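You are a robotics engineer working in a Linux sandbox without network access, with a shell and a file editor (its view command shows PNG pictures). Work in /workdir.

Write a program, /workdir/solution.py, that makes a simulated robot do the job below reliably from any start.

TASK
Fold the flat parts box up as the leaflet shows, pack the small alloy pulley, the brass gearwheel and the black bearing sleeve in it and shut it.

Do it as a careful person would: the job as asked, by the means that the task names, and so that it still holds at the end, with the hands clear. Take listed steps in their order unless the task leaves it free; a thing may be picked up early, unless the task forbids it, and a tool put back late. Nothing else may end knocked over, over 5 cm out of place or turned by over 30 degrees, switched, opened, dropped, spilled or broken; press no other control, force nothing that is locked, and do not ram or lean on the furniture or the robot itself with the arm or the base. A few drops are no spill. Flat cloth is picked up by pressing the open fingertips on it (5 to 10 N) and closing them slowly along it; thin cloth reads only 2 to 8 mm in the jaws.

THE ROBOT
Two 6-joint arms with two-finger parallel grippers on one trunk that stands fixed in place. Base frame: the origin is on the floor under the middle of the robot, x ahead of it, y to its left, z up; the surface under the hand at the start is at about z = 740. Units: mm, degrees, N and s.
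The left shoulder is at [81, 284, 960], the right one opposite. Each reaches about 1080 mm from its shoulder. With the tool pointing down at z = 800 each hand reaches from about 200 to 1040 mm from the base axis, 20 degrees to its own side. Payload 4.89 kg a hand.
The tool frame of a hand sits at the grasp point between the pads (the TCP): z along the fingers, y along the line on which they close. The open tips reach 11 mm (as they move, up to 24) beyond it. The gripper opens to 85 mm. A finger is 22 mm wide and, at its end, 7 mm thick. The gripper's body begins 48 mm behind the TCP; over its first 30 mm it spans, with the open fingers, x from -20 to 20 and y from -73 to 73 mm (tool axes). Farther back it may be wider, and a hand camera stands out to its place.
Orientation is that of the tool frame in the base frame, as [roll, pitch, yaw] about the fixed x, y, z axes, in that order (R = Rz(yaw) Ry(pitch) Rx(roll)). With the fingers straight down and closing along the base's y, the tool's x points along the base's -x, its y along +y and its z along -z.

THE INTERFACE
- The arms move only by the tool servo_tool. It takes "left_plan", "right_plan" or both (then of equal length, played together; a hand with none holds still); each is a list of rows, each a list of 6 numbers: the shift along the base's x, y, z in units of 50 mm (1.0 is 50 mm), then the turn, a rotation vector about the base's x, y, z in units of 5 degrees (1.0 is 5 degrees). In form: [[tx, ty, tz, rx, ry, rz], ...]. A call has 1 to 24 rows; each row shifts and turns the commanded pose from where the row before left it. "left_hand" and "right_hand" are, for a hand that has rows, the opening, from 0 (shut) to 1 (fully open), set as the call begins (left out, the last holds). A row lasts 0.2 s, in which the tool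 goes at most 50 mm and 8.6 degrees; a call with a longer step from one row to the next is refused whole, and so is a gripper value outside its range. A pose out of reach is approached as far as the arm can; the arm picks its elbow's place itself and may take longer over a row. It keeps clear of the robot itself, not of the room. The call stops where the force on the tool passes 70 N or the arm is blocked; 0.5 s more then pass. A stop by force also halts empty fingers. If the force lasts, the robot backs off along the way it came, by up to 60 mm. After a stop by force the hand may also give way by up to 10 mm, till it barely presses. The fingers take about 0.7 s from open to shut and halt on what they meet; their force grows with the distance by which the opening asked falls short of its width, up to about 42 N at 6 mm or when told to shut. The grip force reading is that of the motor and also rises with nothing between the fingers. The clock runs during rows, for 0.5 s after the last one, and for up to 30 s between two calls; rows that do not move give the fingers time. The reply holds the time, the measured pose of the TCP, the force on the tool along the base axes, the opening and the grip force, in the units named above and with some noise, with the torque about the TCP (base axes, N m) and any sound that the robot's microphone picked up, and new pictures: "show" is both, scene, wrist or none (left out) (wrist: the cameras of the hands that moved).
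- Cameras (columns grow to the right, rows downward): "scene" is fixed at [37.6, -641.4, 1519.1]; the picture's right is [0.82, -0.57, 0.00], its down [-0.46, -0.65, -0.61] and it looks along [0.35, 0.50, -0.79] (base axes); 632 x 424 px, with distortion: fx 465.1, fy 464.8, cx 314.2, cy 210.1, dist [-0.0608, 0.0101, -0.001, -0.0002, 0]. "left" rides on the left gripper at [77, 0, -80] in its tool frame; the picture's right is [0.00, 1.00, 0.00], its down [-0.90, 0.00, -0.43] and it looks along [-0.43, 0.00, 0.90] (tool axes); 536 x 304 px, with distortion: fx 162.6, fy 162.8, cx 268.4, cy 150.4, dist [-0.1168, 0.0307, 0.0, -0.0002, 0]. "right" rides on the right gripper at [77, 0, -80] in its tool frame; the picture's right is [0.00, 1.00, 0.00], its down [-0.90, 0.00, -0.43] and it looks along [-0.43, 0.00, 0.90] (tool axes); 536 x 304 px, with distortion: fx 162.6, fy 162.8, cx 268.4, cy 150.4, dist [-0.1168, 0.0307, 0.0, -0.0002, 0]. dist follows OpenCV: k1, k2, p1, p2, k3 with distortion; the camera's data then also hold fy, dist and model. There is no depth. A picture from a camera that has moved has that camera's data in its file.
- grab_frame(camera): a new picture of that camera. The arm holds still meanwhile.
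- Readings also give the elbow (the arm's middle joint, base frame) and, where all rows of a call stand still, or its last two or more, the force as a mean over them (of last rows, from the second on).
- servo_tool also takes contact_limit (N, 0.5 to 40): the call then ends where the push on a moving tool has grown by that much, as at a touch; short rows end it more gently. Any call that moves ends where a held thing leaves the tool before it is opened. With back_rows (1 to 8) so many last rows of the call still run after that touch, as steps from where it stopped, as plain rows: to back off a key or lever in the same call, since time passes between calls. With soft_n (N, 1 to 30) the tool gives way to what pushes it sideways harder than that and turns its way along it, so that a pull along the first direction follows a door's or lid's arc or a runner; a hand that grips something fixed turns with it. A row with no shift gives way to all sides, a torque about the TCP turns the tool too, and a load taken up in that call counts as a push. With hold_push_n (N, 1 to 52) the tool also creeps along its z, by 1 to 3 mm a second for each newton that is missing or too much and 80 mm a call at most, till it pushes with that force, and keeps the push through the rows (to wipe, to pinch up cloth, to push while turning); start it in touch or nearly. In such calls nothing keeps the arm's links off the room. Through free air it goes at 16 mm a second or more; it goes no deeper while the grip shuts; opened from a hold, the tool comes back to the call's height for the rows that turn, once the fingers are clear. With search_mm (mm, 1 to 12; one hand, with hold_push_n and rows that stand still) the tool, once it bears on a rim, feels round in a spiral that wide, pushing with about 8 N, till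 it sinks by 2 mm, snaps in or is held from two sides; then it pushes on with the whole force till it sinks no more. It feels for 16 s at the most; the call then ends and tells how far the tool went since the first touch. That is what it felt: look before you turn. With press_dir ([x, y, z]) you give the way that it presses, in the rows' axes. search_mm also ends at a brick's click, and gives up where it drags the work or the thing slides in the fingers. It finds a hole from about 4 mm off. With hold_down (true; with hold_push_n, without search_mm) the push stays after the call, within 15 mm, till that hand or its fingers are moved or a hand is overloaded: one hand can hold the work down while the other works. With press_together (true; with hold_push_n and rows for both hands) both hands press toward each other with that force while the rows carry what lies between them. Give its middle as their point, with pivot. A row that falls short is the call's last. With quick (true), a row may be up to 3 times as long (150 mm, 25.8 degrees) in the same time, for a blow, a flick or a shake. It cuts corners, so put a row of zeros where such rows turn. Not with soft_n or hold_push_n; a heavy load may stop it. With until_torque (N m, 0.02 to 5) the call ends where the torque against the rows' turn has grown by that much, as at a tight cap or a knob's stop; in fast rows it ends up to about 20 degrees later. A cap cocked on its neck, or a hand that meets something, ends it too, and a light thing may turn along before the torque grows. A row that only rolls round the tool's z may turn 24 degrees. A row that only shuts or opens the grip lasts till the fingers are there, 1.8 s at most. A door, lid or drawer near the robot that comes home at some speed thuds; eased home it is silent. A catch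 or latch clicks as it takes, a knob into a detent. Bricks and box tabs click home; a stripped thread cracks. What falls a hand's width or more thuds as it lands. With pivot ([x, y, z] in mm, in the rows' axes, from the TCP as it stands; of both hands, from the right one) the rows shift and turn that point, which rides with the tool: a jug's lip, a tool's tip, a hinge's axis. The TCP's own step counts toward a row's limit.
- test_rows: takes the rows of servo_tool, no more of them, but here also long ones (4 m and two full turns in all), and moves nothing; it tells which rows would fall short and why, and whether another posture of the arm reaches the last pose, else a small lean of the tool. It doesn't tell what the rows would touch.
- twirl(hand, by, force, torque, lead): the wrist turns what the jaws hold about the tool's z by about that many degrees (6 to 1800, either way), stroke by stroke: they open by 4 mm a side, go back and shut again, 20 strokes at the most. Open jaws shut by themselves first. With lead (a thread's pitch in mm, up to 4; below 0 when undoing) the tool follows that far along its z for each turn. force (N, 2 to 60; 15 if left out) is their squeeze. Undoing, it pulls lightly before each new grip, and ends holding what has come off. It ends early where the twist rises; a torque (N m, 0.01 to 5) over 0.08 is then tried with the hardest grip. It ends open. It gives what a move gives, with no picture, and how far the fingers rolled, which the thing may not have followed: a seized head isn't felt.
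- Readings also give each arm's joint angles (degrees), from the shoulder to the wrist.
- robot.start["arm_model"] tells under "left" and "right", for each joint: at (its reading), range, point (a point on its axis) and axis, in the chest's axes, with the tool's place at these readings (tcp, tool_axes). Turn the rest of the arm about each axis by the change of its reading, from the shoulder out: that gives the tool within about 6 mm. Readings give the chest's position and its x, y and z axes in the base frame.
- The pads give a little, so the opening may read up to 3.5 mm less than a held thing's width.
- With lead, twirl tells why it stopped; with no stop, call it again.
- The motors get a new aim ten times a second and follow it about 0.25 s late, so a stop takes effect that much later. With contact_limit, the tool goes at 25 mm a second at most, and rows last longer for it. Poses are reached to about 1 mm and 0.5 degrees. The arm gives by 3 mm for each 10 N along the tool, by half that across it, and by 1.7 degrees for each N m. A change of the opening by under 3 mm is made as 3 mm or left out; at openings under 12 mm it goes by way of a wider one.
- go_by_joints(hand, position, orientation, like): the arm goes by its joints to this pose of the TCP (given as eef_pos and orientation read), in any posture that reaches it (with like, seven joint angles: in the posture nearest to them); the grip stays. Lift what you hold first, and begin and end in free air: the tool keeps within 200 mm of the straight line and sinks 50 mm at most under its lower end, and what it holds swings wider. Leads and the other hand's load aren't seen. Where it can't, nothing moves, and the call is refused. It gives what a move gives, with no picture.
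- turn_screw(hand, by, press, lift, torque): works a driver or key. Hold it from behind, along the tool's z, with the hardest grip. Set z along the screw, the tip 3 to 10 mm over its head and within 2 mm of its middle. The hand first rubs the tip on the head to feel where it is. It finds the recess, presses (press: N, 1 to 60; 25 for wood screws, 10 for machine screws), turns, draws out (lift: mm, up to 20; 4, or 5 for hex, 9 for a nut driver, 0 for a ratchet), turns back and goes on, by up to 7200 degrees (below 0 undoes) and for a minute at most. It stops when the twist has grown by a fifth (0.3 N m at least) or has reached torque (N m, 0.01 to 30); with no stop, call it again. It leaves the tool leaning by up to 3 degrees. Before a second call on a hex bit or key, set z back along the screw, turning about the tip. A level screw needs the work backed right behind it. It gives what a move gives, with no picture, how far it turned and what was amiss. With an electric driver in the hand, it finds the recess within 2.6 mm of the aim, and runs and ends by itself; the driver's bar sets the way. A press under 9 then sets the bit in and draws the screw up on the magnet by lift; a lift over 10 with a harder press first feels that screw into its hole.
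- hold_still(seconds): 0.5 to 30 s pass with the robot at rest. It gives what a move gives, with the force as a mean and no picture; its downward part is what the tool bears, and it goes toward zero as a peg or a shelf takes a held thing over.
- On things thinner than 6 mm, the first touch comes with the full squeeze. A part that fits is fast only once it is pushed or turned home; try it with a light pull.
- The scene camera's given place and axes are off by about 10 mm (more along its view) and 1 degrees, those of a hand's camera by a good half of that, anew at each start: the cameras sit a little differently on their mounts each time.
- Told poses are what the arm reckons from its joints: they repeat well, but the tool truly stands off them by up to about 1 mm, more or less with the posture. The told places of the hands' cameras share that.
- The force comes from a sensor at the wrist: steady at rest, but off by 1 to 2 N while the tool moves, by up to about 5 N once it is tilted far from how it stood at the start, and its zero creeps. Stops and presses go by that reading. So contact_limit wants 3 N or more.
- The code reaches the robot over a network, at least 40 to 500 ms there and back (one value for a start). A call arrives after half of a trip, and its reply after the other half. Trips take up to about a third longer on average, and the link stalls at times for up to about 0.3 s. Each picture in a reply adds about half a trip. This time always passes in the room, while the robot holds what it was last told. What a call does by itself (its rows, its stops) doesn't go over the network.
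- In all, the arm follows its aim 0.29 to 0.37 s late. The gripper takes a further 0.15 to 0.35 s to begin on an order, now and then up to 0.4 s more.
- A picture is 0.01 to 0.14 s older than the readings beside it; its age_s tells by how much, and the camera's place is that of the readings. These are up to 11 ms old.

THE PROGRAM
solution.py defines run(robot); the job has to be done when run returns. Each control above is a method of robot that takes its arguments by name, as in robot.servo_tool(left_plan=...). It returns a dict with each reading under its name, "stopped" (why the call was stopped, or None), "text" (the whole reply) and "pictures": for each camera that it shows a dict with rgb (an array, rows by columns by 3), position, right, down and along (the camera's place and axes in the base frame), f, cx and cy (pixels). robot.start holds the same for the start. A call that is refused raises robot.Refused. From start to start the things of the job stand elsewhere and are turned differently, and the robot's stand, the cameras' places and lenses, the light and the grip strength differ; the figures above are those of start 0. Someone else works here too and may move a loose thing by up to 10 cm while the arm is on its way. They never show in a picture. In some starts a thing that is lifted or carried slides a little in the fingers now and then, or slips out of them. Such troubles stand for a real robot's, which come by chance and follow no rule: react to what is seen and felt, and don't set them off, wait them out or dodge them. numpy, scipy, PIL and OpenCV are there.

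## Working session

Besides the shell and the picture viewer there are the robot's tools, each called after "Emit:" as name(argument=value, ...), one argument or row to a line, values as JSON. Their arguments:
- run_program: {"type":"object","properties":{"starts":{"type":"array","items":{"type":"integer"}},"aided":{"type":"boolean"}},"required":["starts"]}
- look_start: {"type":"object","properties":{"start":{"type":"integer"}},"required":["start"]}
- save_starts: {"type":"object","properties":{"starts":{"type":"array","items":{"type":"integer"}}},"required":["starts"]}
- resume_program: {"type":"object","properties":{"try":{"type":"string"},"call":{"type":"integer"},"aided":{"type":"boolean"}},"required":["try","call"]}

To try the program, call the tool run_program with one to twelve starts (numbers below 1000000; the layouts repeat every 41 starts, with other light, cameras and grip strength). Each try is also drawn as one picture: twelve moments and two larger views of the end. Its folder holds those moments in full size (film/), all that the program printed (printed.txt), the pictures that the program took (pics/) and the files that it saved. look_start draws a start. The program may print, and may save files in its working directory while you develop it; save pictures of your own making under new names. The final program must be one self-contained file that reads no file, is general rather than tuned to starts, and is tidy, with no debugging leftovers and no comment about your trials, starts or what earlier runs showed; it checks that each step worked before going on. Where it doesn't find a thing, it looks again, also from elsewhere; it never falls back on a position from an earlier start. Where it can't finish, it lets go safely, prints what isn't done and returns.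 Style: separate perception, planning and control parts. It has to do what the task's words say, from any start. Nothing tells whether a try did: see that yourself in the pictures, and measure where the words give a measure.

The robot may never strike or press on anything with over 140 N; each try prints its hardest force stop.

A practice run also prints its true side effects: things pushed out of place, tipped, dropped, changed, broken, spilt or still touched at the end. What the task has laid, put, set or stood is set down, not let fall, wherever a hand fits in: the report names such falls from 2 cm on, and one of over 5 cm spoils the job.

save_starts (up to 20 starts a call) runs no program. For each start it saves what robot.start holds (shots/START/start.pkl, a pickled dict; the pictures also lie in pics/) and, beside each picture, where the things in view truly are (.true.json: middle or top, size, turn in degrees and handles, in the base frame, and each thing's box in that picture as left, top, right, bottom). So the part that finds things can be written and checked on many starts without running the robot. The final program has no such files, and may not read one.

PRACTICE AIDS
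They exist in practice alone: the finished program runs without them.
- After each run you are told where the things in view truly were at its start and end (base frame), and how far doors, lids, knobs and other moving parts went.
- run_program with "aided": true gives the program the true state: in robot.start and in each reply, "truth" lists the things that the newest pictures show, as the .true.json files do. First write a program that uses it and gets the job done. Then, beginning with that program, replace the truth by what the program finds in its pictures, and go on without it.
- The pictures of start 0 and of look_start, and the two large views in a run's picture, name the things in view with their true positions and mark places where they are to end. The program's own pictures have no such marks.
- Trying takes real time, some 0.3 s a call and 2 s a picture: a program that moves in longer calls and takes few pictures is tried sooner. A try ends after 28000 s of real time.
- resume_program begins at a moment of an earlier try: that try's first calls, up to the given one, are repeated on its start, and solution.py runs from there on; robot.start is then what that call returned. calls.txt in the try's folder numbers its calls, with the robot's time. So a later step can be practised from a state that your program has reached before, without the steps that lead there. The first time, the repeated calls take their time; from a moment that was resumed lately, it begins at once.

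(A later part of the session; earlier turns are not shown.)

Emit:
run_program(
  starts=[3090,3091,3092,3096,3099,3103,3104,3106,3108],
)

```text
start 3090: the program ran to its end; ended at 927 s after 379 calls; force stops 0; side effects: none; picture: runs/081_start3090/film.png
truly, at the start (base frame, mm): flat parts box middle [469.0, -125.0, 741.0], turned 156.0 degrees; small alloy pulley middle [490.0, 173.0, 748.0], turned -164.0 degrees; flat parts box inside top [469.0, -127.0, 743.0], turned 156.0 degrees; brass gearwheel middle [675.0, 113.0, 748.0], turned -93.0 degrees; black bearing sleeve middle [662.0, 196.0, 748.0], turned 6.0 degrees; leaflet middle [873.0, -165.0, 873.0], turned -101.0 degrees; flat parts box left back ear middle [531.0, -276.0, 741.0], turned to 0.0 degrees (shut 90.0, open 0.0); flat parts box left side middle [577.0, -174.0, 741.0], turned to 0.0 degrees (shut 90.0, open 0.0); flat parts box left lid wing middle [476.0, -374.0, 741.0], turned to 0.0 degrees (shut 90.0, open 0.0); flat parts box left front ear middle [623.0, -71.0, 741.0], turned to -0.0 degrees (shut 90.0, open 0.0); flat parts box back wall middle [423.0, -229.0, 741.0], turned to -0.0 degrees (shut 90.0, open 0.0); flat parts box lid middle [379.0, -327.0, 741.0], turned to -0.0 degrees (shut 90.0, open 0.0)
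truly, at the end (base frame, mm): flat parts box middle [496.0, -260.0, 741.0], turned -176.0 degrees; small alloy pulley middle [460.0, -277.0, 751.0], turned -164.0 degrees; flat parts box inside top [496.0, -262.0, 743.0], turned -176.0 degrees; brass gearwheel middle [537.0, -272.0, 751.0], turned -94.0 degrees; black bearing sleeve middle [495.0, -225.0, 751.0], turned -83.0 degrees; flat parts box back wall middle [503.0, -348.0, 768.0], turned to 87.6 degrees (shut 90.0, open 0.0); flat parts box right back ear middle [440.0, -348.0, 768.0], turned to 89.5 degrees (shut 90.0, open 0.0); flat parts box left back ear middle [565.0, -339.0, 768.0], turned to 89.4 degrees (shut 90.0, open 0.0); flat parts box lid middle [497.0, -267.0, 795.0], turned to 92.1 degrees (shut 90.0, open 0.0); flat parts box left lid wing middle [581.0, -258.0, 774.0], turned to 96.5 degrees (shut 90.0, open 0.0); flat parts box right side middle [405.0, -267.0, 768.0], turned to 89.3 degrees (shut 90.0, open 0.0); flat parts box left side middle [588.0, -253.0, 768.0], turned to 89.3 degrees (shut 90.0, open 0.0)
truly, parts that move: flat parts box left back ear turns from 90 (shut) to 0 (open) degrees: 0 at the start, -68.9 to 151.6 on the way, 89.4 at the end; flat parts box left side turns from 90 (shut) to 0 (open) degrees: 0 at the start, 0 to 158.1 on the way, 89.3 at the end; flat parts box left lid wing turns from 90 (shut) to 0 (open) degrees: 0 at the start, 0 to 164.6 on the way, 96.5 at the end; flat parts box left front ear turns from 90 (shut) to 0 (open) degrees: -0 at the start, -69 to 144.8 on the way, 89.6 at the end; flat parts box back wall turns from 90 (shut) to 0 (open) degrees: -0 at the start, -0 to 90.5 on the way, 87.6 at the end; flat parts box lid turns from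 90 (shut) to 0 (open) degrees: -0 at the start, -1.2 to 92.1 on the way, 92.1 at the end; flat parts box inner wall turns from 90 (shut) to 0 (open) degrees: -0 at the start, -0 to 129.8 on the way, 92.7 at the end; flat parts box front wall turns from 90 (shut) to 0 (open) degrees: -0 at the start, -0.1 to 90.5 on the way, 89.5 at the end
A part slipped, or could not be set down; it is sought and taken up again.
The box is folded, packed and shut.

start 3091: the program ran to its end; ended at 756 s after 359 calls; force stops 0; side effects: none; picture: runs/081_start3091/film.png
truly, at the start (base frame, mm): flat parts box middle [460.0, -138.0, 741.0], turned 160.0 degrees; small alloy pulley middle [346.0, 162.0, 748.0], turned 52.0 degrees; flat parts box inside top [460.0, -139.0, 743.0], turned 160.0 degrees; brass gearwheel middle [524.0, 121.0, 748.0], turned 159.0 degrees; black bearing sleeve middle [655.0, -13.0, 748.0], turned 107.0 degrees; flat parts box inner wall middle [519.0, 25.0, 741.0], turned to -0.0 degrees (shut 90.0, open 0.0); flat parts box left back ear middle [533.0, -284.0, 741.0], turned to 0.0 degrees (shut 90.0, open 0.0); flat parts box left side middle [571.0, -178.0, 741.0], turned to 0.0 degrees (shut 90.0, open 0.0); flat parts box back wall middle [422.0, -244.0, 741.0], turned to -0.0 degrees (shut 90.0, open 0.0); flat parts box wall top middle [509.0, -3.0, 741.0], turned to -0.0 degrees (shut 90.0, open 0.0); flat parts box front wall middle [499.0, -31.0, 741.0], turned to -0.0 degrees (shut 90.0, open 0.0); leaflet middle [810.0, -74.0, 873.0], turned -90.0 degrees; flat parts box left lid wing middle [485.0, -386.0, 741.0], turned to 0.0 degrees (shut 90.0, open 0.0); flat parts box left front ear middle [610.0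, -72.0, 741.0], turned to -0.0 degrees (shut 90.0, open 0.0); flat parts box lid middle [385.0, -346.0, 741.0], turned to 0.0 degrees (shut 90.0, open 0.0); flat parts box right back ear middle [311.0, -203.0, 741.0], turned to 0.0 degrees (shut 90.0, open 0.0)
truly, at the end (base frame, mm): flat parts box middle [443.0, -259.0, 741.0], turned -174.0 degrees; small alloy pulley middle [480.0, -270.0, 751.0], turned 52.0 degrees; flat parts box inside top [443.0, -261.0, 743.0], turned -174.0 degrees; brass gearwheel middle [440.0, -224.0, 751.0], turned 69.0 degrees; black bearing sleeve middle [404.0, -277.0, 751.0], turned 107.0 degrees; flat parts box back wall middle [451.0, -346.0, 768.0], turned to 87.6 degrees (shut 90.0, open 0.0); flat parts box left back ear middle [513.0, -336.0, 768.0], turned to 89.5 degrees (shut 90.0, open 0.0); flat parts box right back ear middle [389.0, -348.0, 768.0], turned to 89.4 degrees (shut 90.0, open 0.0); flat parts box lid middle [443.0, -266.0, 795.0], turned to 92.0 degrees (shut 90.0, open 0.0); flat parts box left lid wing middle [527.0, -254.0, 775.0], turned to 95.6 degrees (shut 90.0, open 0.0); flat parts box left side middle [534.0, -250.0, 768.0], turned to 89.4 degrees (shut 90.0, open 0.0); flat parts box right lid wing middle [359.0, -271.0, 775.0], turned to 96.9 degrees (shut 90.0, open 0.0); flat parts box right side middle [351.0, -268.0, 768.0], turned to 89.3 degrees (shut 90.0, open 0.0)
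truly, parts that move: flat parts box inner wall turns from 90 (shut) to 0 (open) degrees: -0 at the start, -0 to 126.9 on the way, 90.8 at the end; flat parts box left back ear turns from 90 (shut) to 0 (open) degrees: 0 at the start, -68.3 to 151.8 on the way, 89.5 at the end; flat parts box left side turns from 90 (shut) to 0 (open) degrees: 0 at the start, 0 to 157.9 on the way, 89.4 at the end; flat parts box back wall turns from 90 (shut) to 0 (open) degrees: -0 at the start, -0 to 90.5 on the way, 87.6 at the end; flat parts box wall top turns from 90 (shut) to 0 (open) degrees: -0 at the start, -0.4 to 92.4 on the way, 88.5 at the end; flat parts box front wall turns from 90 (shut) to 0 (open) degrees: -0 at the start, -0.1 to 90.5 on the way, 89.5 at the end; flat parts box left lid wing turns from 90 (shut) to 0 (open) degrees: 0 at the start, 0 to 163.6 on the way, 95.6 at the end; flat parts box left front ear turns from 90 (shut) to 0 (open) degrees: -0 at the start, -68.3 to 142.4 on the way, 89.6 at the end
The box is folded, packed and shut.

start 3092: the program ran to its end; ended at 902 s after 355 calls; force stops 0; side effects: none; picture: runs/081_start3092/film.png
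truly, at the start (base frame, mm): flat parts box middle [441.0, -137.0, 741.0], turned 179.0 degrees; small alloy pulley middle [684.0, 108.0, 748.0], turned 114.0 degrees; flat parts box inside top [441.0, -139.0, 743.0], turned 179.0 degrees; brass gearwheel middle [496.0, 178.0, 748.0], turned -23.0 degrees; black bearing sleeve middle [301.0, 79.0, 748.0], turned -54.0 degrees; leaflet middle [775.0, -200.0, 873.0], turned -105.0 degrees; flat parts box left back ear middle [557.0, -252.0, 741.0], turned to 0.0 degrees (shut 90.0, open 0.0); flat parts box left side middle [559.0, -139.0, 741.0], turned to 0.0 degrees (shut 90.0, open 0.0); flat parts box back wall middle [439.0, -250.0, 741.0], turned to -0.0 degrees (shut 90.0, open 0.0); flat parts box left lid wing middle [545.0, -363.0, 741.0], turned to 0.0 degrees (shut 90.0, open 0.0); flat parts box left front ear middle [561.0, -26.0, 741.0], turned to -0.0 degrees (shut 90.0, open 0.0); flat parts box lid middle [437.0, -358.0, 741.0], turned to 0.0 degrees (shut 90.0, open 0.0); flat parts box front wall middle [443.0, -24.0, 741.0], turned to -0.0 degrees (shut 90.0, open 0.0); flat parts box inner wall middle [444.0, 36.0, 741.0], turned to -0.0 degrees (shut 90.0, open 0.0); flat parts box wall top middle [443.0, 6.0, 741.0], turned to -0.0 degrees (shut 90.0, open 0.0); flat parts box right back ear middle [321.0, -248.0, 741.0], turned to 0.0 degrees (shut 90.0, open 0.0)
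truly, at the end (base frame, mm): flat parts box middle [442.0, -260.0, 741.0], turned -176.0 degrees; small alloy pulley middle [404.0, -278.0, 751.0], turned 114.0 degrees; flat parts box inside top [442.0, -261.0, 743.0], turned -176.0 degrees; brass gearwheel middle [438.0, -224.0, 751.0], turned -113.0 degrees; black bearing sleeve middle [478.0, -272.0, 751.0], turned -54.0 degrees; flat parts box left back ear middle [509.0, -339.0, 768.0], turned to 89.5 degrees (shut 90.0, open 0.0); flat parts box back wall middle [447.0, -347.0, 768.0], turned to 87.6 degrees (shut 90.0, open 0.0); flat parts box right back ear middle [385.0, -347.0, 768.0], turned to 89.4 degrees (shut 90.0, open 0.0); flat parts box lid middle [442.0, -267.0, 796.0], turned to 91.6 degrees (shut 90.0, open 0.0); flat parts box left lid wing middle [527.0, -258.0, 775.0], turned to 96.1 degrees (shut 90.0, open 0.0); flat parts box left side middle [533.0, -254.0, 768.0], turned to 89.4 degrees (shut 90.0, open 0.0); flat parts box right lid wing middle [357.0, -269.0, 775.0], turned to 96.5 degrees (shut 90.0, open 0.0); flat parts box right side middle [350.0, -266.0, 768.0], turned to 89.2 degrees (shut 90.0, open 0.0)
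truly, parts that move: flat parts box left back ear turns from 90 (shut) to 0 (open) degrees: 0 at the start, -68.3 to 152.3 on the way, 89.5 at the end; flat parts box left side turns from 90 (shut) to 0 (open) degrees: 0 at the start, 0 to 157.9 on the way, 89.4 at the end; flat parts box back wall turns from 90 (shut) to 0 (open) degrees: -0 at the start, -0 to 90.5 on the way, 87.6 at the end; flat parts box left lid wing turns from 90 (shut) to 0 (open) degrees: 0 at the start, 0 to 163.7 on the way, 96.1 at the end; flat parts box left front ear turns from 90 (shut) to 0 (open) degrees: -0 at the start, -68.4 to 142.9 on the way, 89.6 at the end; flat parts box lid turns from 90 (shut) to 0 (open) degrees: 0 at the start, -1.2 to 91.6 on the way, 91.6 at the end; flat parts box front wall turns from 90 (shut) to 0 (open) degrees: -0 at the start, -0.1 to 90.5 on the way, 89.5 at the end; flat parts box inner wall turns from 90 (shut) to 0 (open) degrees: -0 at the start, -0 to 129.8 on the way, 91.9 at the end
The box is folded, packed and shut.

start 3096: the program ran to its end; ended at 886 s after 354 calls; force stops 0; side effects: none; picture: runs/081_start3096/film.png
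truly, at the start (base frame, mm): flat parts box middle [464.0, -248.0, 741.0], turned 149.0 degrees; small alloy pulley middle [393.0, 120.0, 748.0], turned -113.0 degrees; flat parts box inside top [463.0, -250.0, 743.0], turned 149.0 degrees; brass gearwheel middle [589.0, 189.0, 748.0], turned -84.0 degrees; black bearing sleeve middle [588.0, 52.0, 748.0], turned 82.0 degrees; flat parts box left side middle [565.0, -309.0, 741.0], turned to 0.0 degrees (shut 90.0, open 0.0); flat parts box left back ear middle [508.0, -405.0, 741.0], turned to 0.0 degrees (shut 90.0, open 0.0); flat parts box left front ear middle [623.0, -212.0, 741.0], turned to -0.0 degrees (shut 90.0, open 0.0); flat parts box left lid wing middle [442.0, -497.0, 741.0], turned to 0.0 degrees (shut 90.0, open 0.0); leaflet middle [777.0, -155.0, 873.0], turned -89.0 degrees; flat parts box inner wall middle [552.0, -100.0, 741.0], turned to -0.0 degrees (shut 90.0, open 0.0); flat parts box back wall middle [406.0, -346.0, 741.0], turned to -0.0 degrees (shut 90.0, open 0.0); flat parts box wall top middle [537.0, -125.0, 741.0], turned to -0.0 degrees (shut 90.0, open 0.0); flat parts box lid middle [351.0, -439.0, 741.0], turned to 0.0 degrees (shut 90.0, open 0.0); flat parts box front wall middle [522.0, -151.0, 741.0], turned to -0.0 degrees (shut 90.0, open 0.0); flat parts box right front ear middle [420.0, -91.0, 741.0], turned to -0.0 degrees (shut 90.0, open 0.0)
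truly, at the end (base frame, mm): flat parts box middle [450.0, -260.0, 741.0], turned -175.0 degrees; small alloy pulley middle [412.0, -277.0, 751.0], turned -112.0 degrees; flat parts box inside top [450.0, -262.0, 743.0], turned -175.0 degrees; brass gearwheel middle [447.0, -224.0, 751.0], turned -174.0 degrees; black bearing sleeve middle [490.0, -271.0, 751.0], turned 80.0 degrees; flat parts box back wall middle [457.0, -348.0, 768.0], turned to 87.6 degrees (shut 90.0, open 0.0); flat parts box left back ear middle [519.0, -338.0, 768.0], turned to 89.4 degrees (shut 90.0, open 0.0); flat parts box right back ear middle [394.0, -349.0, 768.0], turned to 89.4 degrees (shut 90.0, open 0.0); flat parts box lid middle [450.0, -267.0, 795.0], turned to 91.9 degrees (shut 90.0, open 0.0); flat parts box left lid wing middle [534.0, -257.0, 775.0], turned to 96.6 degrees (shut 90.0, open 0.0); flat parts box left side middle [541.0, -253.0, 768.0], turned to 89.2 degrees (shut 90.0, open 0.0); flat parts box right lid wing middle [365.0, -271.0, 775.0], turned to 96.3 degrees (shut 90.0, open 0.0); flat parts box right side middle [358.0, -268.0, 768.0], turned to 89.2 degrees (shut 90.0, open 0.0)
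truly, parts that move: flat parts box left side turns from 90 (shut) to 0 (open) degrees: 0 at the start, 0 to 157.8 on the way, 89.2 at the end; flat parts box left back ear turns from 90 (shut) to 0 (open) degrees: 0 at the start, -68.1 to 152.3 on the way, 89.4 at the end; flat parts box left front ear turns from 90 (shut) to 0 (open) degrees: -0 at the start, -68.1 to 144.2 on the way, 89.6 at the end; flat parts box left lid wing turns from 90 (shut) to 0 (open) degrees: 0 at the start, -0.1 to 164.8 on the way, 96.6 at the end; flat parts box inner wall turns from 90 (shut) to 0 (open) degrees: -0 at the start, -0 to 128.5 on the way, 92 at the end; flat parts box back wall turns from 90 (shut) to 0 (open) degrees: -0 at the start, -0 to 90.5 on the way, 87.6 at the end; flat parts box wall top turns from 90 (shut) to 0 (open) degrees: -0 at the start, -0.2 to 90.8 on the way, 87.2 at the end; flat parts box lid turns from 90 (shut) to 0 (open) degrees: 0 at the start, -1.2 to 91.9 on the way, 91.9 at the end
The box is folded, packed and shut.

start 3099: the program ran to its end; ended at 744 s after 328 calls; force stops 0; side effects: none; picture: runs/081_start3099/film.png
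truly, at the start (base frame, mm): flat parts box middle [438.0, -191.0, 741.0], turned 145.0 degrees; small alloy pulley middle [519.0, 78.0, 748.0], turned -61.0 degrees; flat parts box inside top [437.0, -192.0, 743.0], turned 145.0 degrees; brass gearwheel middle [433.0, 56.0, 748.0], turned 136.0 degrees; black bearing sleeve middle [423.0, 181.0, 748.0], turned -160.0 degrees; flat parts box left side middle [534.0, -259.0, 741.0], turned to 0.0 degrees (shut 90.0, open 0.0); leaflet middle [765.0, -120.0, 873.0], turned -95.0 degrees; flat parts box left back ear middle [469.0, -351.0, 741.0], turned to 0.0 degrees (shut 90.0, open 0.0); flat parts box left front ear middle [599.0, -167.0, 741.0], turned to -0.0 degrees (shut 90.0, open 0.0); flat parts box inner wall middle [537.0, -50.0, 741.0], turned to -0.0 degrees (shut 90.0, open 0.0); flat parts box left lid wing middle [396.0, -437.0, 741.0], turned to 0.0 degrees (shut 90.0, open 0.0); flat parts box back wall middle [372.0, -284.0, 741.0], turned to -0.0 degrees (shut 90.0, open 0.0); flat parts box right front ear middle [406.0, -31.0, 741.0], turned to -0.0 degrees (shut 90.0, open 0.0); flat parts box front wall middle [503.0, -98.0, 741.0], turned to -0.0 degrees (shut 90.0, open 0.0); flat parts box wall top middle [520.0, -74.0, 741.0], turned to -0.0 degrees (shut 90.0, open 0.0); flat parts box lid middle [310.0, -372.0, 741.0], turned to -0.0 degrees (shut 90.0, open 0.0)
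truly, at the end (base frame, mm): flat parts box middle [449.0, -258.0, 741.0], turned -177.0 degrees; small alloy pulley middle [411.0, -276.0, 751.0], turned -65.0 degrees; flat parts box inside top [449.0, -260.0, 743.0], turned -177.0 degrees; brass gearwheel middle [487.0, -272.0, 751.0], turned 136.0 degrees; black bearing sleeve middle [447.0, -223.0, 751.0], turned 110.0 degrees; flat parts box left back ear middle [515.0, -339.0, 768.0], turned to 89.4 degrees (shut 90.0, open 0.0); flat parts box back wall middle [453.0, -346.0, 768.0], turned to 87.6 degrees (shut 90.0, open 0.0); flat parts box right back ear middle [391.0, -345.0, 768.0], turned to 89.4 degrees (shut 90.0, open 0.0); flat parts box lid middle [449.0, -265.0, 796.0], turned to 91.6 degrees (shut 90.0, open 0.0); flat parts box left side middle [541.0, -254.0, 768.0], turned to 89.3 degrees (shut 90.0, open 0.0); flat parts box right lid wing middle [365.0, -266.0, 775.0], turned to 96.3 degrees (shut 90.0, open 0.0); flat parts box right side middle [357.0, -263.0, 768.0], turned to 89.2 degrees (shut 90.0, open 0.0)
truly, parts that move: flat parts box left side turns from 90 (shut) to 0 (open) degrees: 0 at the start, 0 to 158 on the way, 89.3 at the end; flat parts box left back ear turns from 90 (shut) to 0 (open) degrees: 0 at the start, -68.9 to 151.2 on the way, 89.4 at the end; flat parts box left front ear turns from 90 (shut) to 0 (open) degrees: -0 at the start, -69 to 143.9 on the way, 89.6 at the end; flat parts box inner wall turns from 90 (shut) to 0 (open) degrees: -0 at the start, -0 to 125.4 on the way, 91.1 at the end; flat parts box left lid wing turns from 90 (shut) to 0 (open) degrees: 0 at the start, -0.2 to 164.6 on the way, 96.3 at the end; flat parts box back wall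 turns from 90 (shut) to 0 (open) degrees: -0 at the start, -0 to 90.5 on the way, 87.6 at the end; flat parts box right front ear turns from 90 (shut) to 0 (open) degrees: -0 at the start, -64.9 to 143.9 on the way, 89.6 at the end; flat parts box front wall turns from 90 (shut) to 0 (open) degrees: -0 at the start, -0.1 to 90.6 on the way, 89.5 at the end
The box is folded, packed and shut.

start 3103: the program ran to its end; ended at 922 s after 358 calls; force stops 0; side effects: none; picture: runs/081_start3103/film.png
truly, at the start (base frame, mm): flat parts box middle [505.0, -62.0, 741.0], turned 171.0 degrees; small alloy pulley middle [410.0, 259.0, 748.0], turned -38.0 degrees; flat parts box inside top [505.0, -64.0, 743.0], turned 171.0 degrees; brass gearwheel middle [343.0, 171.0, 748.0], turned 18.0 degrees; black bearing sleeve middle [599.0, 264.0, 748.0], turned 160.0 degrees; leaflet middle [777.0, -133.0, 873.0], turned -106.0 degrees; flat parts box left side middle [622.0, -80.0, 741.0], turned to 0.0 degrees (shut 90.0, open 0.0); flat parts box back wall middle [488.0, -174.0, 741.0], turned to -0.0 degrees (shut 90.0, open 0.0); flat parts box left back ear middle [605.0, -191.0, 741.0], turned to 0.0 degrees (shut 90.0, open 0.0); flat parts box front wall middle [522.0, 50.0, 741.0], turned to -0.0 degrees (shut 90.0, open 0.0); flat parts box left front ear middle [639.0, 31.0, 741.0], turned to -0.0 degrees (shut 90.0, open 0.0); flat parts box right side middle [388.0, -45.0, 741.0], turned to 0.0 degrees (shut 90.0, open 0.0); flat parts box wall top middle [526.0, 79.0, 741.0], turned to -0.0 degrees (shut 90.0, open 0.0); flat parts box right back ear middle [371.0, -156.0, 741.0], turned to 0.0 degrees (shut 90.0, open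 0.0); flat parts box lid middle [472.0, -281.0, 741.0], turned to 0.0 degrees (shut 90.0, open 0.0); flat parts box left lid wing middle [578.0, -301.0, 741.0], turned to 0.0 degrees (shut 90.0, open 0.0)
truly, at the end (base frame, mm): flat parts box middle [435.0, -263.0, 741.0], turned -174.0 degrees; small alloy pulley middle [475.0, -273.0, 751.0], turned -39.0 degrees; flat parts box inside top [435.0, -265.0, 743.0], turned -174.0 degrees; brass gearwheel middle [399.0, -281.0, 751.0], turned 18.0 degrees; black bearing sleeve middle [432.0, -227.0, 751.0], turned 70.0 degrees; flat parts box back wall middle [445.0, -350.0, 768.0], turned to 87.6 degrees (shut 90.0, open 0.0); flat parts box left back ear middle [507.0, -339.0, 768.0], turned to 89.4 degrees (shut 90.0, open 0.0); flat parts box right back ear middle [382.0, -353.0, 768.0], turned to 89.4 degrees (shut 90.0, open 0.0); flat parts box lid middle [436.0, -270.0, 796.0], turned to 91.6 degrees (shut 90.0, open 0.0); flat parts box left lid wing middle [520.0, -257.0, 775.0], turned to 95.6 degrees (shut 90.0, open 0.0); flat parts box left side middle [527.0, -253.0, 768.0], turned to 89.3 degrees (shut 90.0, open 0.0); flat parts box right lid wing middle [351.0, -276.0, 775.0], turned to 96.4 degrees (shut 90.0, open 0.0); flat parts box right side middle [344.0, -273.0, 768.0], turned to 89.2 degrees (shut 90.0, open 0.0)
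truly, parts that move: flat parts box left side turns from 90 (shut) to 0 (open) degrees: 0 at the start, 0 to 158.2 on the way, 89.3 at the end; flat parts box back wall turns from 90 (shut) to 0 (open) degrees: -0 at the start, -0 to 90.5 on the way, 87.6 at the end; flat parts box left back ear turns from 90 (shut) to 0 (open) degrees: 0 at the start, -69.4 to 152.2 on the way, 89.4 at the end; flat parts box front wall turns from 90 (shut) to 0 (open) degrees: -0 at the start, -0.1 to 90.5 on the way, 89.5 at the end; flat parts box left front ear turns from 90 (shut) to 0 (open) degrees: -0 at the start, -69.4 to 144.1 on the way, 89.6 at the end; flat parts box right side turns from 90 (shut) to 0 (open) degrees: 0 at the start, 0 to 156.9 on the way, 89.2 at the end; flat parts box wall top turns from 90 (shut) to 0 (open) degrees: -0 at the start, -0.4 to 91.3 on the way, 86.8 at the end; flat parts box right back ear turns from 90 (shut) to 0 (open) degrees: 0 at the start, -65.2 to 146.2 on the way, 89.4 at the end
The box is folded, packed and shut.

start 3104: the program ran to its end; ended at 742 s after 348 calls; force stops 0; side effects: none; picture: runs/081_start3104/film.png
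truly, at the start (base frame, mm): flat parts box middle [431.0, -220.0, 741.0], turned -162.0 degrees; small alloy pulley middle [457.0, 85.0, 748.0], turned -7.0 degrees; flat parts box inside top [432.0, -222.0, 743.0], turned -162.0 degrees; brass gearwheel middle [492.0, 260.0, 748.0], turned 68.0 degrees; black bearing sleeve middle [608.0, 292.0, 748.0], turned -147.0 degrees; leaflet middle [792.0, -216.0, 873.0], turned -108.0 degrees; flat parts box left side middle [544.0, -183.0, 741.0], turned to 0.0 degrees (shut 90.0, open 0.0); flat parts box left back ear middle [579.0, -290.0, 741.0], turned to 0.0 degrees (shut 90.0, open 0.0); flat parts box left front ear middle [508.0, -76.0, 741.0], turned to -0.0 degrees (shut 90.0, open 0.0); flat parts box back wall middle [467.0, -328.0, 741.0], turned to -0.0 degrees (shut 90.0, open 0.0); flat parts box left lid wing middle [604.0, -400.0, 741.0], turned to 0.0 degrees (shut 90.0, open 0.0); flat parts box front wall middle [396.0, -112.0, 741.0], turned to -0.0 degrees (shut 90.0, open 0.0); flat parts box wall top middle [387.0, -84.0, 741.0], turned to -0.0 degrees (shut 90.0, open 0.0); flat parts box lid middle [501.0, -430.0, 741.0], turned to 0.0 degrees (shut 90.0, open 0.0); flat parts box inner wall middle [378.0, -56.0, 741.0], turned to -0.0 degrees (shut 90.0, open 0.0); flat parts box right side middle [319.0, -257.0, 741.0], turned to 0.0 degrees (shut 90.0, open 0.0)
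truly, at the end (base frame, mm): flat parts box middle [444.0, -260.0, 741.0], turned -171.0 degrees; small alloy pulley middle [408.0, -281.0, 751.0], turned -6.0 degrees; flat parts box inside top [445.0, -262.0, 743.0], turned -171.0 degrees; brass gearwheel middle [484.0, -268.0, 751.0], turned 68.0 degrees; black bearing sleeve middle [441.0, -223.0, 751.0], turned 50.0 degrees; flat parts box back wall middle [458.0, -347.0, 768.0], turned to 87.6 degrees (shut 90.0, open 0.0); flat parts box left back ear middle [519.0, -333.0, 768.0], turned to 89.4 degrees (shut 90.0, open 0.0); flat parts box right back ear middle [396.0, -352.0, 768.0], turned to 89.4 degrees (shut 90.0, open 0.0); flat parts box lid middle [446.0, -267.0, 795.0], turned to 91.8 degrees (shut 90.0, open 0.0); flat parts box left lid wing middle [529.0, -250.0, 775.0], turned to 95.5 degrees (shut 90.0, open 0.0); flat parts box left side middle [535.0, -246.0, 768.0], turned to 89.4 degrees (shut 90.0, open 0.0); flat parts box right lid wing middle [361.0, -277.0, 775.0], turned to 94.8 degrees (shut 90.0, open 0.0); flat parts box right side middle [354.0, -274.0, 768.0], turned to 89.3 degrees (shut 90.0, open 0.0)
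truly, parts that move: flat parts box left side turns from 90 (shut) to 0 (open) degrees: 0 at the start, 0 to 158.2 on the way, 89.4 at the end; flat parts box left back ear turns from 90 (shut) to 0 (open) degrees: 0 at the start, -69.4 to 151.5 on the way, 89.4 at the end; flat parts box left front ear turns from 90 (shut) to 0 (open) degrees: -0 at the start, -69.4 to 143.7 on the way, 89.6 at the end; flat parts box back wall turns from 90 (shut) to 0 (open) degrees: -0 at the start, -0 to 90.5 on the way, 87.6 at the end; flat parts box left lid wing turns from 90 (shut) to 0 (open) degrees: 0 at the start, 0 to 163.5 on the way, 95.5 at the end; flat parts box front wall turns from 90 (shut) to 0 (open) degrees: -0 at the start, -0.1 to 90.6 on the way, 89.5 at the end; flat parts box wall top turns from 90 (shut) to 0 (open) degrees: -0 at the start, -0.3 to 92.2 on the way, 88.8 at the end; flat parts box lid turns from 90 (shut) to 0 (open) degrees: 0 at the start, -1.1 to 91.8 on the way, 91.8 at the end
A part slipped, or could not be set down; it is sought and taken up again.
The box is folded, packed and shut.

start 3106: the program ran to its end; ended at 806 s after 330 calls; force stops 0; side effects: none; picture: runs/081_start3106/film.png
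truly, at the start (base frame, mm): flat parts box middle [493.0, -178.0, 741.0], turned 169.0 degrees; small alloy pulley middle [407.0, 128.0, 748.0], turned 10.0 degrees; flat parts box inside top [493.0, -179.0, 743.0], turned 169.0 degrees; brass gearwheel middle [639.0, 25.0, 748.0], turned 98.0 degrees; black bearing sleeve middle [609.0, 220.0, 748.0], turned 1.0 degrees; flat parts box back wall middle [471.0, -289.0, 741.0], turned to -0.0 degrees (shut 90.0, open 0.0); flat parts box left side middle [609.0, -201.0, 741.0], turned to 0.0 degrees (shut 90.0, open 0.0); flat parts box left back ear middle [587.0, -311.0, 741.0], turned to 0.0 degrees (shut 90.0, open 0.0); flat parts box right side middle [377.0, -155.0, 741.0], turned to 0.0 degrees (shut 90.0, open 0.0); flat parts box front wall middle [515.0, -67.0, 741.0], turned to -0.0 degrees (shut 90.0, open 0.0); flat parts box right back ear middle [355.0, -265.0, 741.0], turned to 0.0 degrees (shut 90.0, open 0.0); flat parts box left front ear middle [631.0, -91.0, 741.0], turned to -0.0 degrees (shut 90.0, open 0.0); flat parts box wall top middle [521.0, -37.0, 741.0], turned to -0.0 degrees (shut 90.0, open 0.0); flat parts box lid middle [450.0, -395.0, 741.0], turned to 0.0 degrees (shut 90.0, open 0.0); flat parts box left lid wing middle [554.0, -419.0, 741.0], turned to 0.0 degrees (shut 90.0, open 0.0); leaflet middle [817.0, -187.0, 873.0], turned -82.0 degrees
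truly, at the end (base frame, mm): flat parts box middle [449.0, -254.0, 741.0], turned -176.0 degrees; small alloy pulley middle [413.0, -271.0, 751.0], turned 10.0 degrees; flat parts box inside top [449.0, -256.0, 743.0], turned -176.0 degrees; brass gearwheel middle [488.0, -267.0, 751.0], turned 97.0 degrees; black bearing sleeve middle [447.0, -220.0, 751.0], turned -88.0 degrees; flat parts box back wall middle [455.0, -342.0, 768.0], turned to 87.6 degrees (shut 90.0, open 0.0); flat parts box left back ear middle [517.0, -333.0, 768.0], turned to 89.4 degrees (shut 90.0, open 0.0); flat parts box right back ear middle [392.0, -342.0, 768.0], turned to 89.4 degrees (shut 90.0, open 0.0); flat parts box lid middle [449.0, -261.0, 795.0], turned to 91.7 degrees (shut 90.0, open 0.0); flat parts box left lid wing middle [534.0, -251.0, 775.0], turned to 95.3 degrees (shut 90.0, open 0.0); flat parts box left side middle [540.0, -247.0, 768.0], turned to 89.3 degrees (shut 90.0, open 0.0); flat parts box right lid wing middle [364.0, -264.0, 775.0], turned to 96.2 degrees (shut 90.0, open 0.0); flat parts box right side middle [357.0, -261.0, 768.0], turned to 89.2 degrees (shut 90.0, open 0.0)
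truly, parts that move: flat parts box back wall turns from 90 (shut) to 0 (open) degrees: -0 at the start, -0 to 90.5 on the way, 87.6 at the end; flat parts box left side turns from 90 (shut) to 0 (open) degrees: 0 at the start, 0 to 158.6 on the way, 89.3 at the end; flat parts box left back ear turns from 90 (shut) to 0 (open) degrees: 0 at the start, -70.7 to 151.7 on the way, 89.4 at the end; flat parts box right side turns from 90 (shut) to 0 (open) degrees: 0 at the start, 0 to 157.8 on the way, 89.2 at the end; flat parts box front wall turns from 90 (shut) to 0 (open) degrees: -0 at the start, -0.1 to 90.5 on the way, 89.5 at the end; flat parts box right back ear turns from 90 (shut) to 0 (open) degrees: 0 at the start, -68.3 to 146.3 on the way, 89.4 at the end; flat parts box left front ear turns from 90 (shut) to 0 (open) degrees: -0 at the start, -70.7 to 143.5 on the way, 89.6 at the end; flat parts box wall top turns from 90 (shut) to 0 (open) degrees: -0 at the start, -0.4 to 91.4 on the way, 86.8 at the end
The box is folded, packed and shut.

start 3108: the program ran to its end; ended at 815 s after 361 calls; force stops 0; side effects: none; picture: runs/081_start3108/film.png
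truly, at the start (base frame, mm): flat parts box middle [477.0, -86.0, 741.0], turned -175.0 degrees; small alloy pulley middle [330.0, 172.0, 748.0], turned 145.0 degrees; flat parts box inside top [478.0, -88.0, 743.0], turned -175.0 degrees; brass gearwheel middle [515.0, 153.0, 748.0], turned -61.0 degrees; black bearing sleeve middle [426.0, 277.0, 748.0], turned -19.0 degrees; leaflet middle [754.0, -220.0, 873.0], turned -84.0 degrees; flat parts box left back ear middle [605.0, -188.0, 741.0], turned to 0.0 degrees (shut 90.0, open 0.0); flat parts box left side middle [595.0, -75.0, 741.0], turned to 0.0 degrees (shut 90.0, open 0.0); flat parts box back wall middle [487.0, -199.0, 741.0], turned to -0.0 degrees (shut 90.0, open 0.0); flat parts box left lid wing middle [604.0, -300.0, 741.0], turned to 0.0 degrees (shut 90.0, open 0.0); flat parts box left front ear middle [585.0, 37.0, 741.0], turned to -0.0 degrees (shut 90.0, open 0.0); flat parts box lid middle [497.0, -306.0, 741.0], turned to 0.0 degrees (shut 90.0, open 0.0); flat parts box front wall middle [467.0, 27.0, 741.0], turned to -0.0 degrees (shut 90.0, open 0.0); flat parts box right back ear middle [370.0, -208.0, 741.0], turned to 0.0 degrees (shut 90.0, open 0.0); flat parts box right side middle [360.0, -96.0, 741.0], turned to 0.0 degrees (shut 90.0, open 0.0); flat parts box wall top middle [465.0, 57.0, 741.0], turned to -0.0 degrees (shut 90.0, open 0.0)
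truly, at the end (base frame, mm): flat parts box middle [446.0, -245.0, 741.0], turned -173.0 degrees; small alloy pulley middle [485.0, -257.0, 751.0], turned 144.0 degrees; flat parts box inside top [447.0, -246.0, 743.0], turned -173.0 degrees; brass gearwheel middle [407.0, -265.0, 751.0], turned -60.0 degrees; black bearing sleeve middle [443.0, -211.0, 751.0], turned -106.0 degrees; flat parts box back wall middle [457.0, -332.0, 768.0], turned to 87.6 degrees (shut 90.0, open 0.0); flat parts box left back ear middle [518.0, -320.0, 768.0], turned to 89.4 degrees (shut 90.0, open 0.0); flat parts box right back ear middle [394.0, -335.0, 768.0], turned to 89.4 degrees (shut 90.0, open 0.0); flat parts box lid middle [447.0, -252.0, 796.0], turned to 91.5 degrees (shut 90.0, open 0.0); flat parts box left lid wing middle [531.0, -238.0, 775.0], turned to 95.8 degrees (shut 90.0, open 0.0); flat parts box left side middle [538.0, -234.0, 768.0], turned to 89.4 degrees (shut 90.0, open 0.0); flat parts box right lid wing middle [363.0, -258.0, 775.0], turned to 96.5 degrees (shut 90.0, open 0.0)
truly, parts that move: flat parts box left back ear turns from 90 (shut) to 0 (open) degrees: 0 at the start, -68 to 150.5 on the way, 89.4 at the end; flat parts box left side turns from 90 (shut) to 0 (open) degrees: 0 at the start, 0 to 157.8 on the way, 89.4 at the end; flat parts box back wall turns from 90 (shut) to 0 (open) degrees: -0 at the start, -0 to 90.5 on the way, 87.6 at the end; flat parts box left lid wing turns from 90 (shut) to 0 (open) degrees: 0 at the start, 0 to 163.7 on the way, 95.8 at the end; flat parts box left front ear turns from 90 (shut) to 0 (open) degrees: -0 at the start, -68 to 143.8 on the way, 89.6 at the end; flat parts box lid turns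 from 90 (shut) to 0 (open) degrees: 0 at the start, -1 to 91.5 on the way, 91.5 at the end; flat parts box front wall turns from 90 (shut) to 0 (open) degrees: -0 at the start, -0.1 to 90.5 on the way, 89.5 at the end; flat parts box right back ear turns from 90 (shut) to 0 (open) degrees: 0 at the start, -65.1 to 148.3 on the way, 89.4 at the end
A part slipped, or could not be set down; it is sought and taken up again.
The box is folded, packed and shut.
```

```bash
cd /workdir && md5sum solution.py runs/08[01]_*/solution.py | awk '{print $1}' | sort | uniq -c && grep -c slipped runs/08[01]_*/printed.txt | grep -v ':0' && python3 - <<'EOF'
import glob,cv2,numpy as np
ims=[]
for r in sorted(glob.glob('runs/08[01]_*')):
    im=cv2.imread(sorted(glob.glob(r+'/pics/*_right.png'))[-1])[40:304,128:408]
    im=cv2.resize(im,(180,170)); cv2.putText(im,r[-4:],(3,14),0,0.5,(0,255,255),1); ims.append(im)
cv2.imwrite('v/m.png',np.vstack([np.hstack(ims[i:i+7]) for i in range(0,21,7)]))
EOF
```

```text
     22 67f57a5982915ca5a8b87a4aa2b569e2
runs/080_start3077/printed.txt:1
runs/080_start3080/printed.txt:2
runs/080_start3087/printed.txt:2
runs/080_start3088/printed.txt:1
runs/081_start3090/printed.txt:1
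runs/081_start3104/printed.txt:1
runs/081_start3108/printed.txt:1
```

View /workdir/v/m.png

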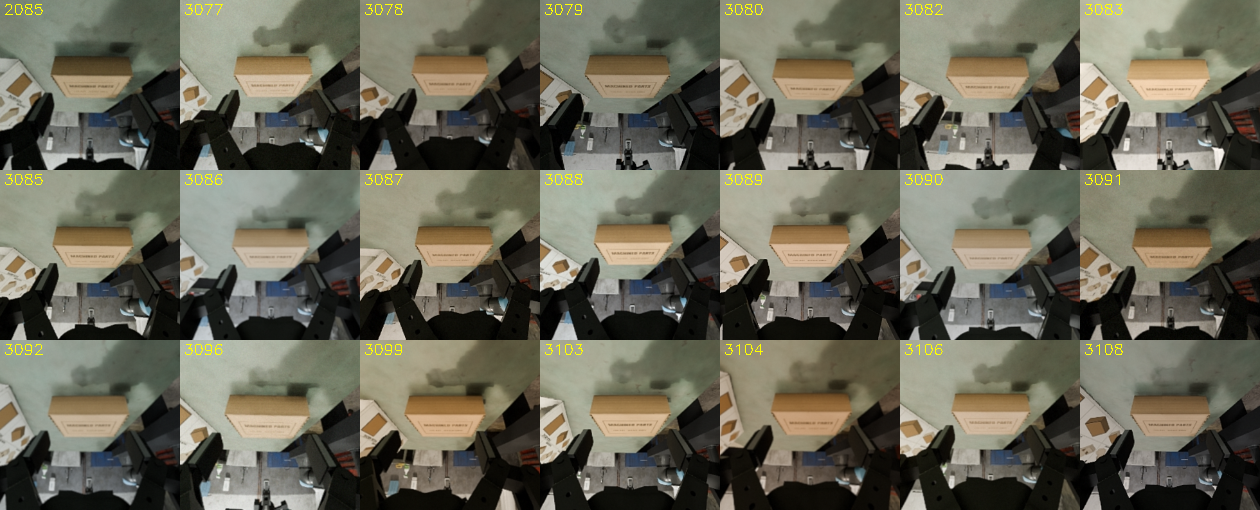

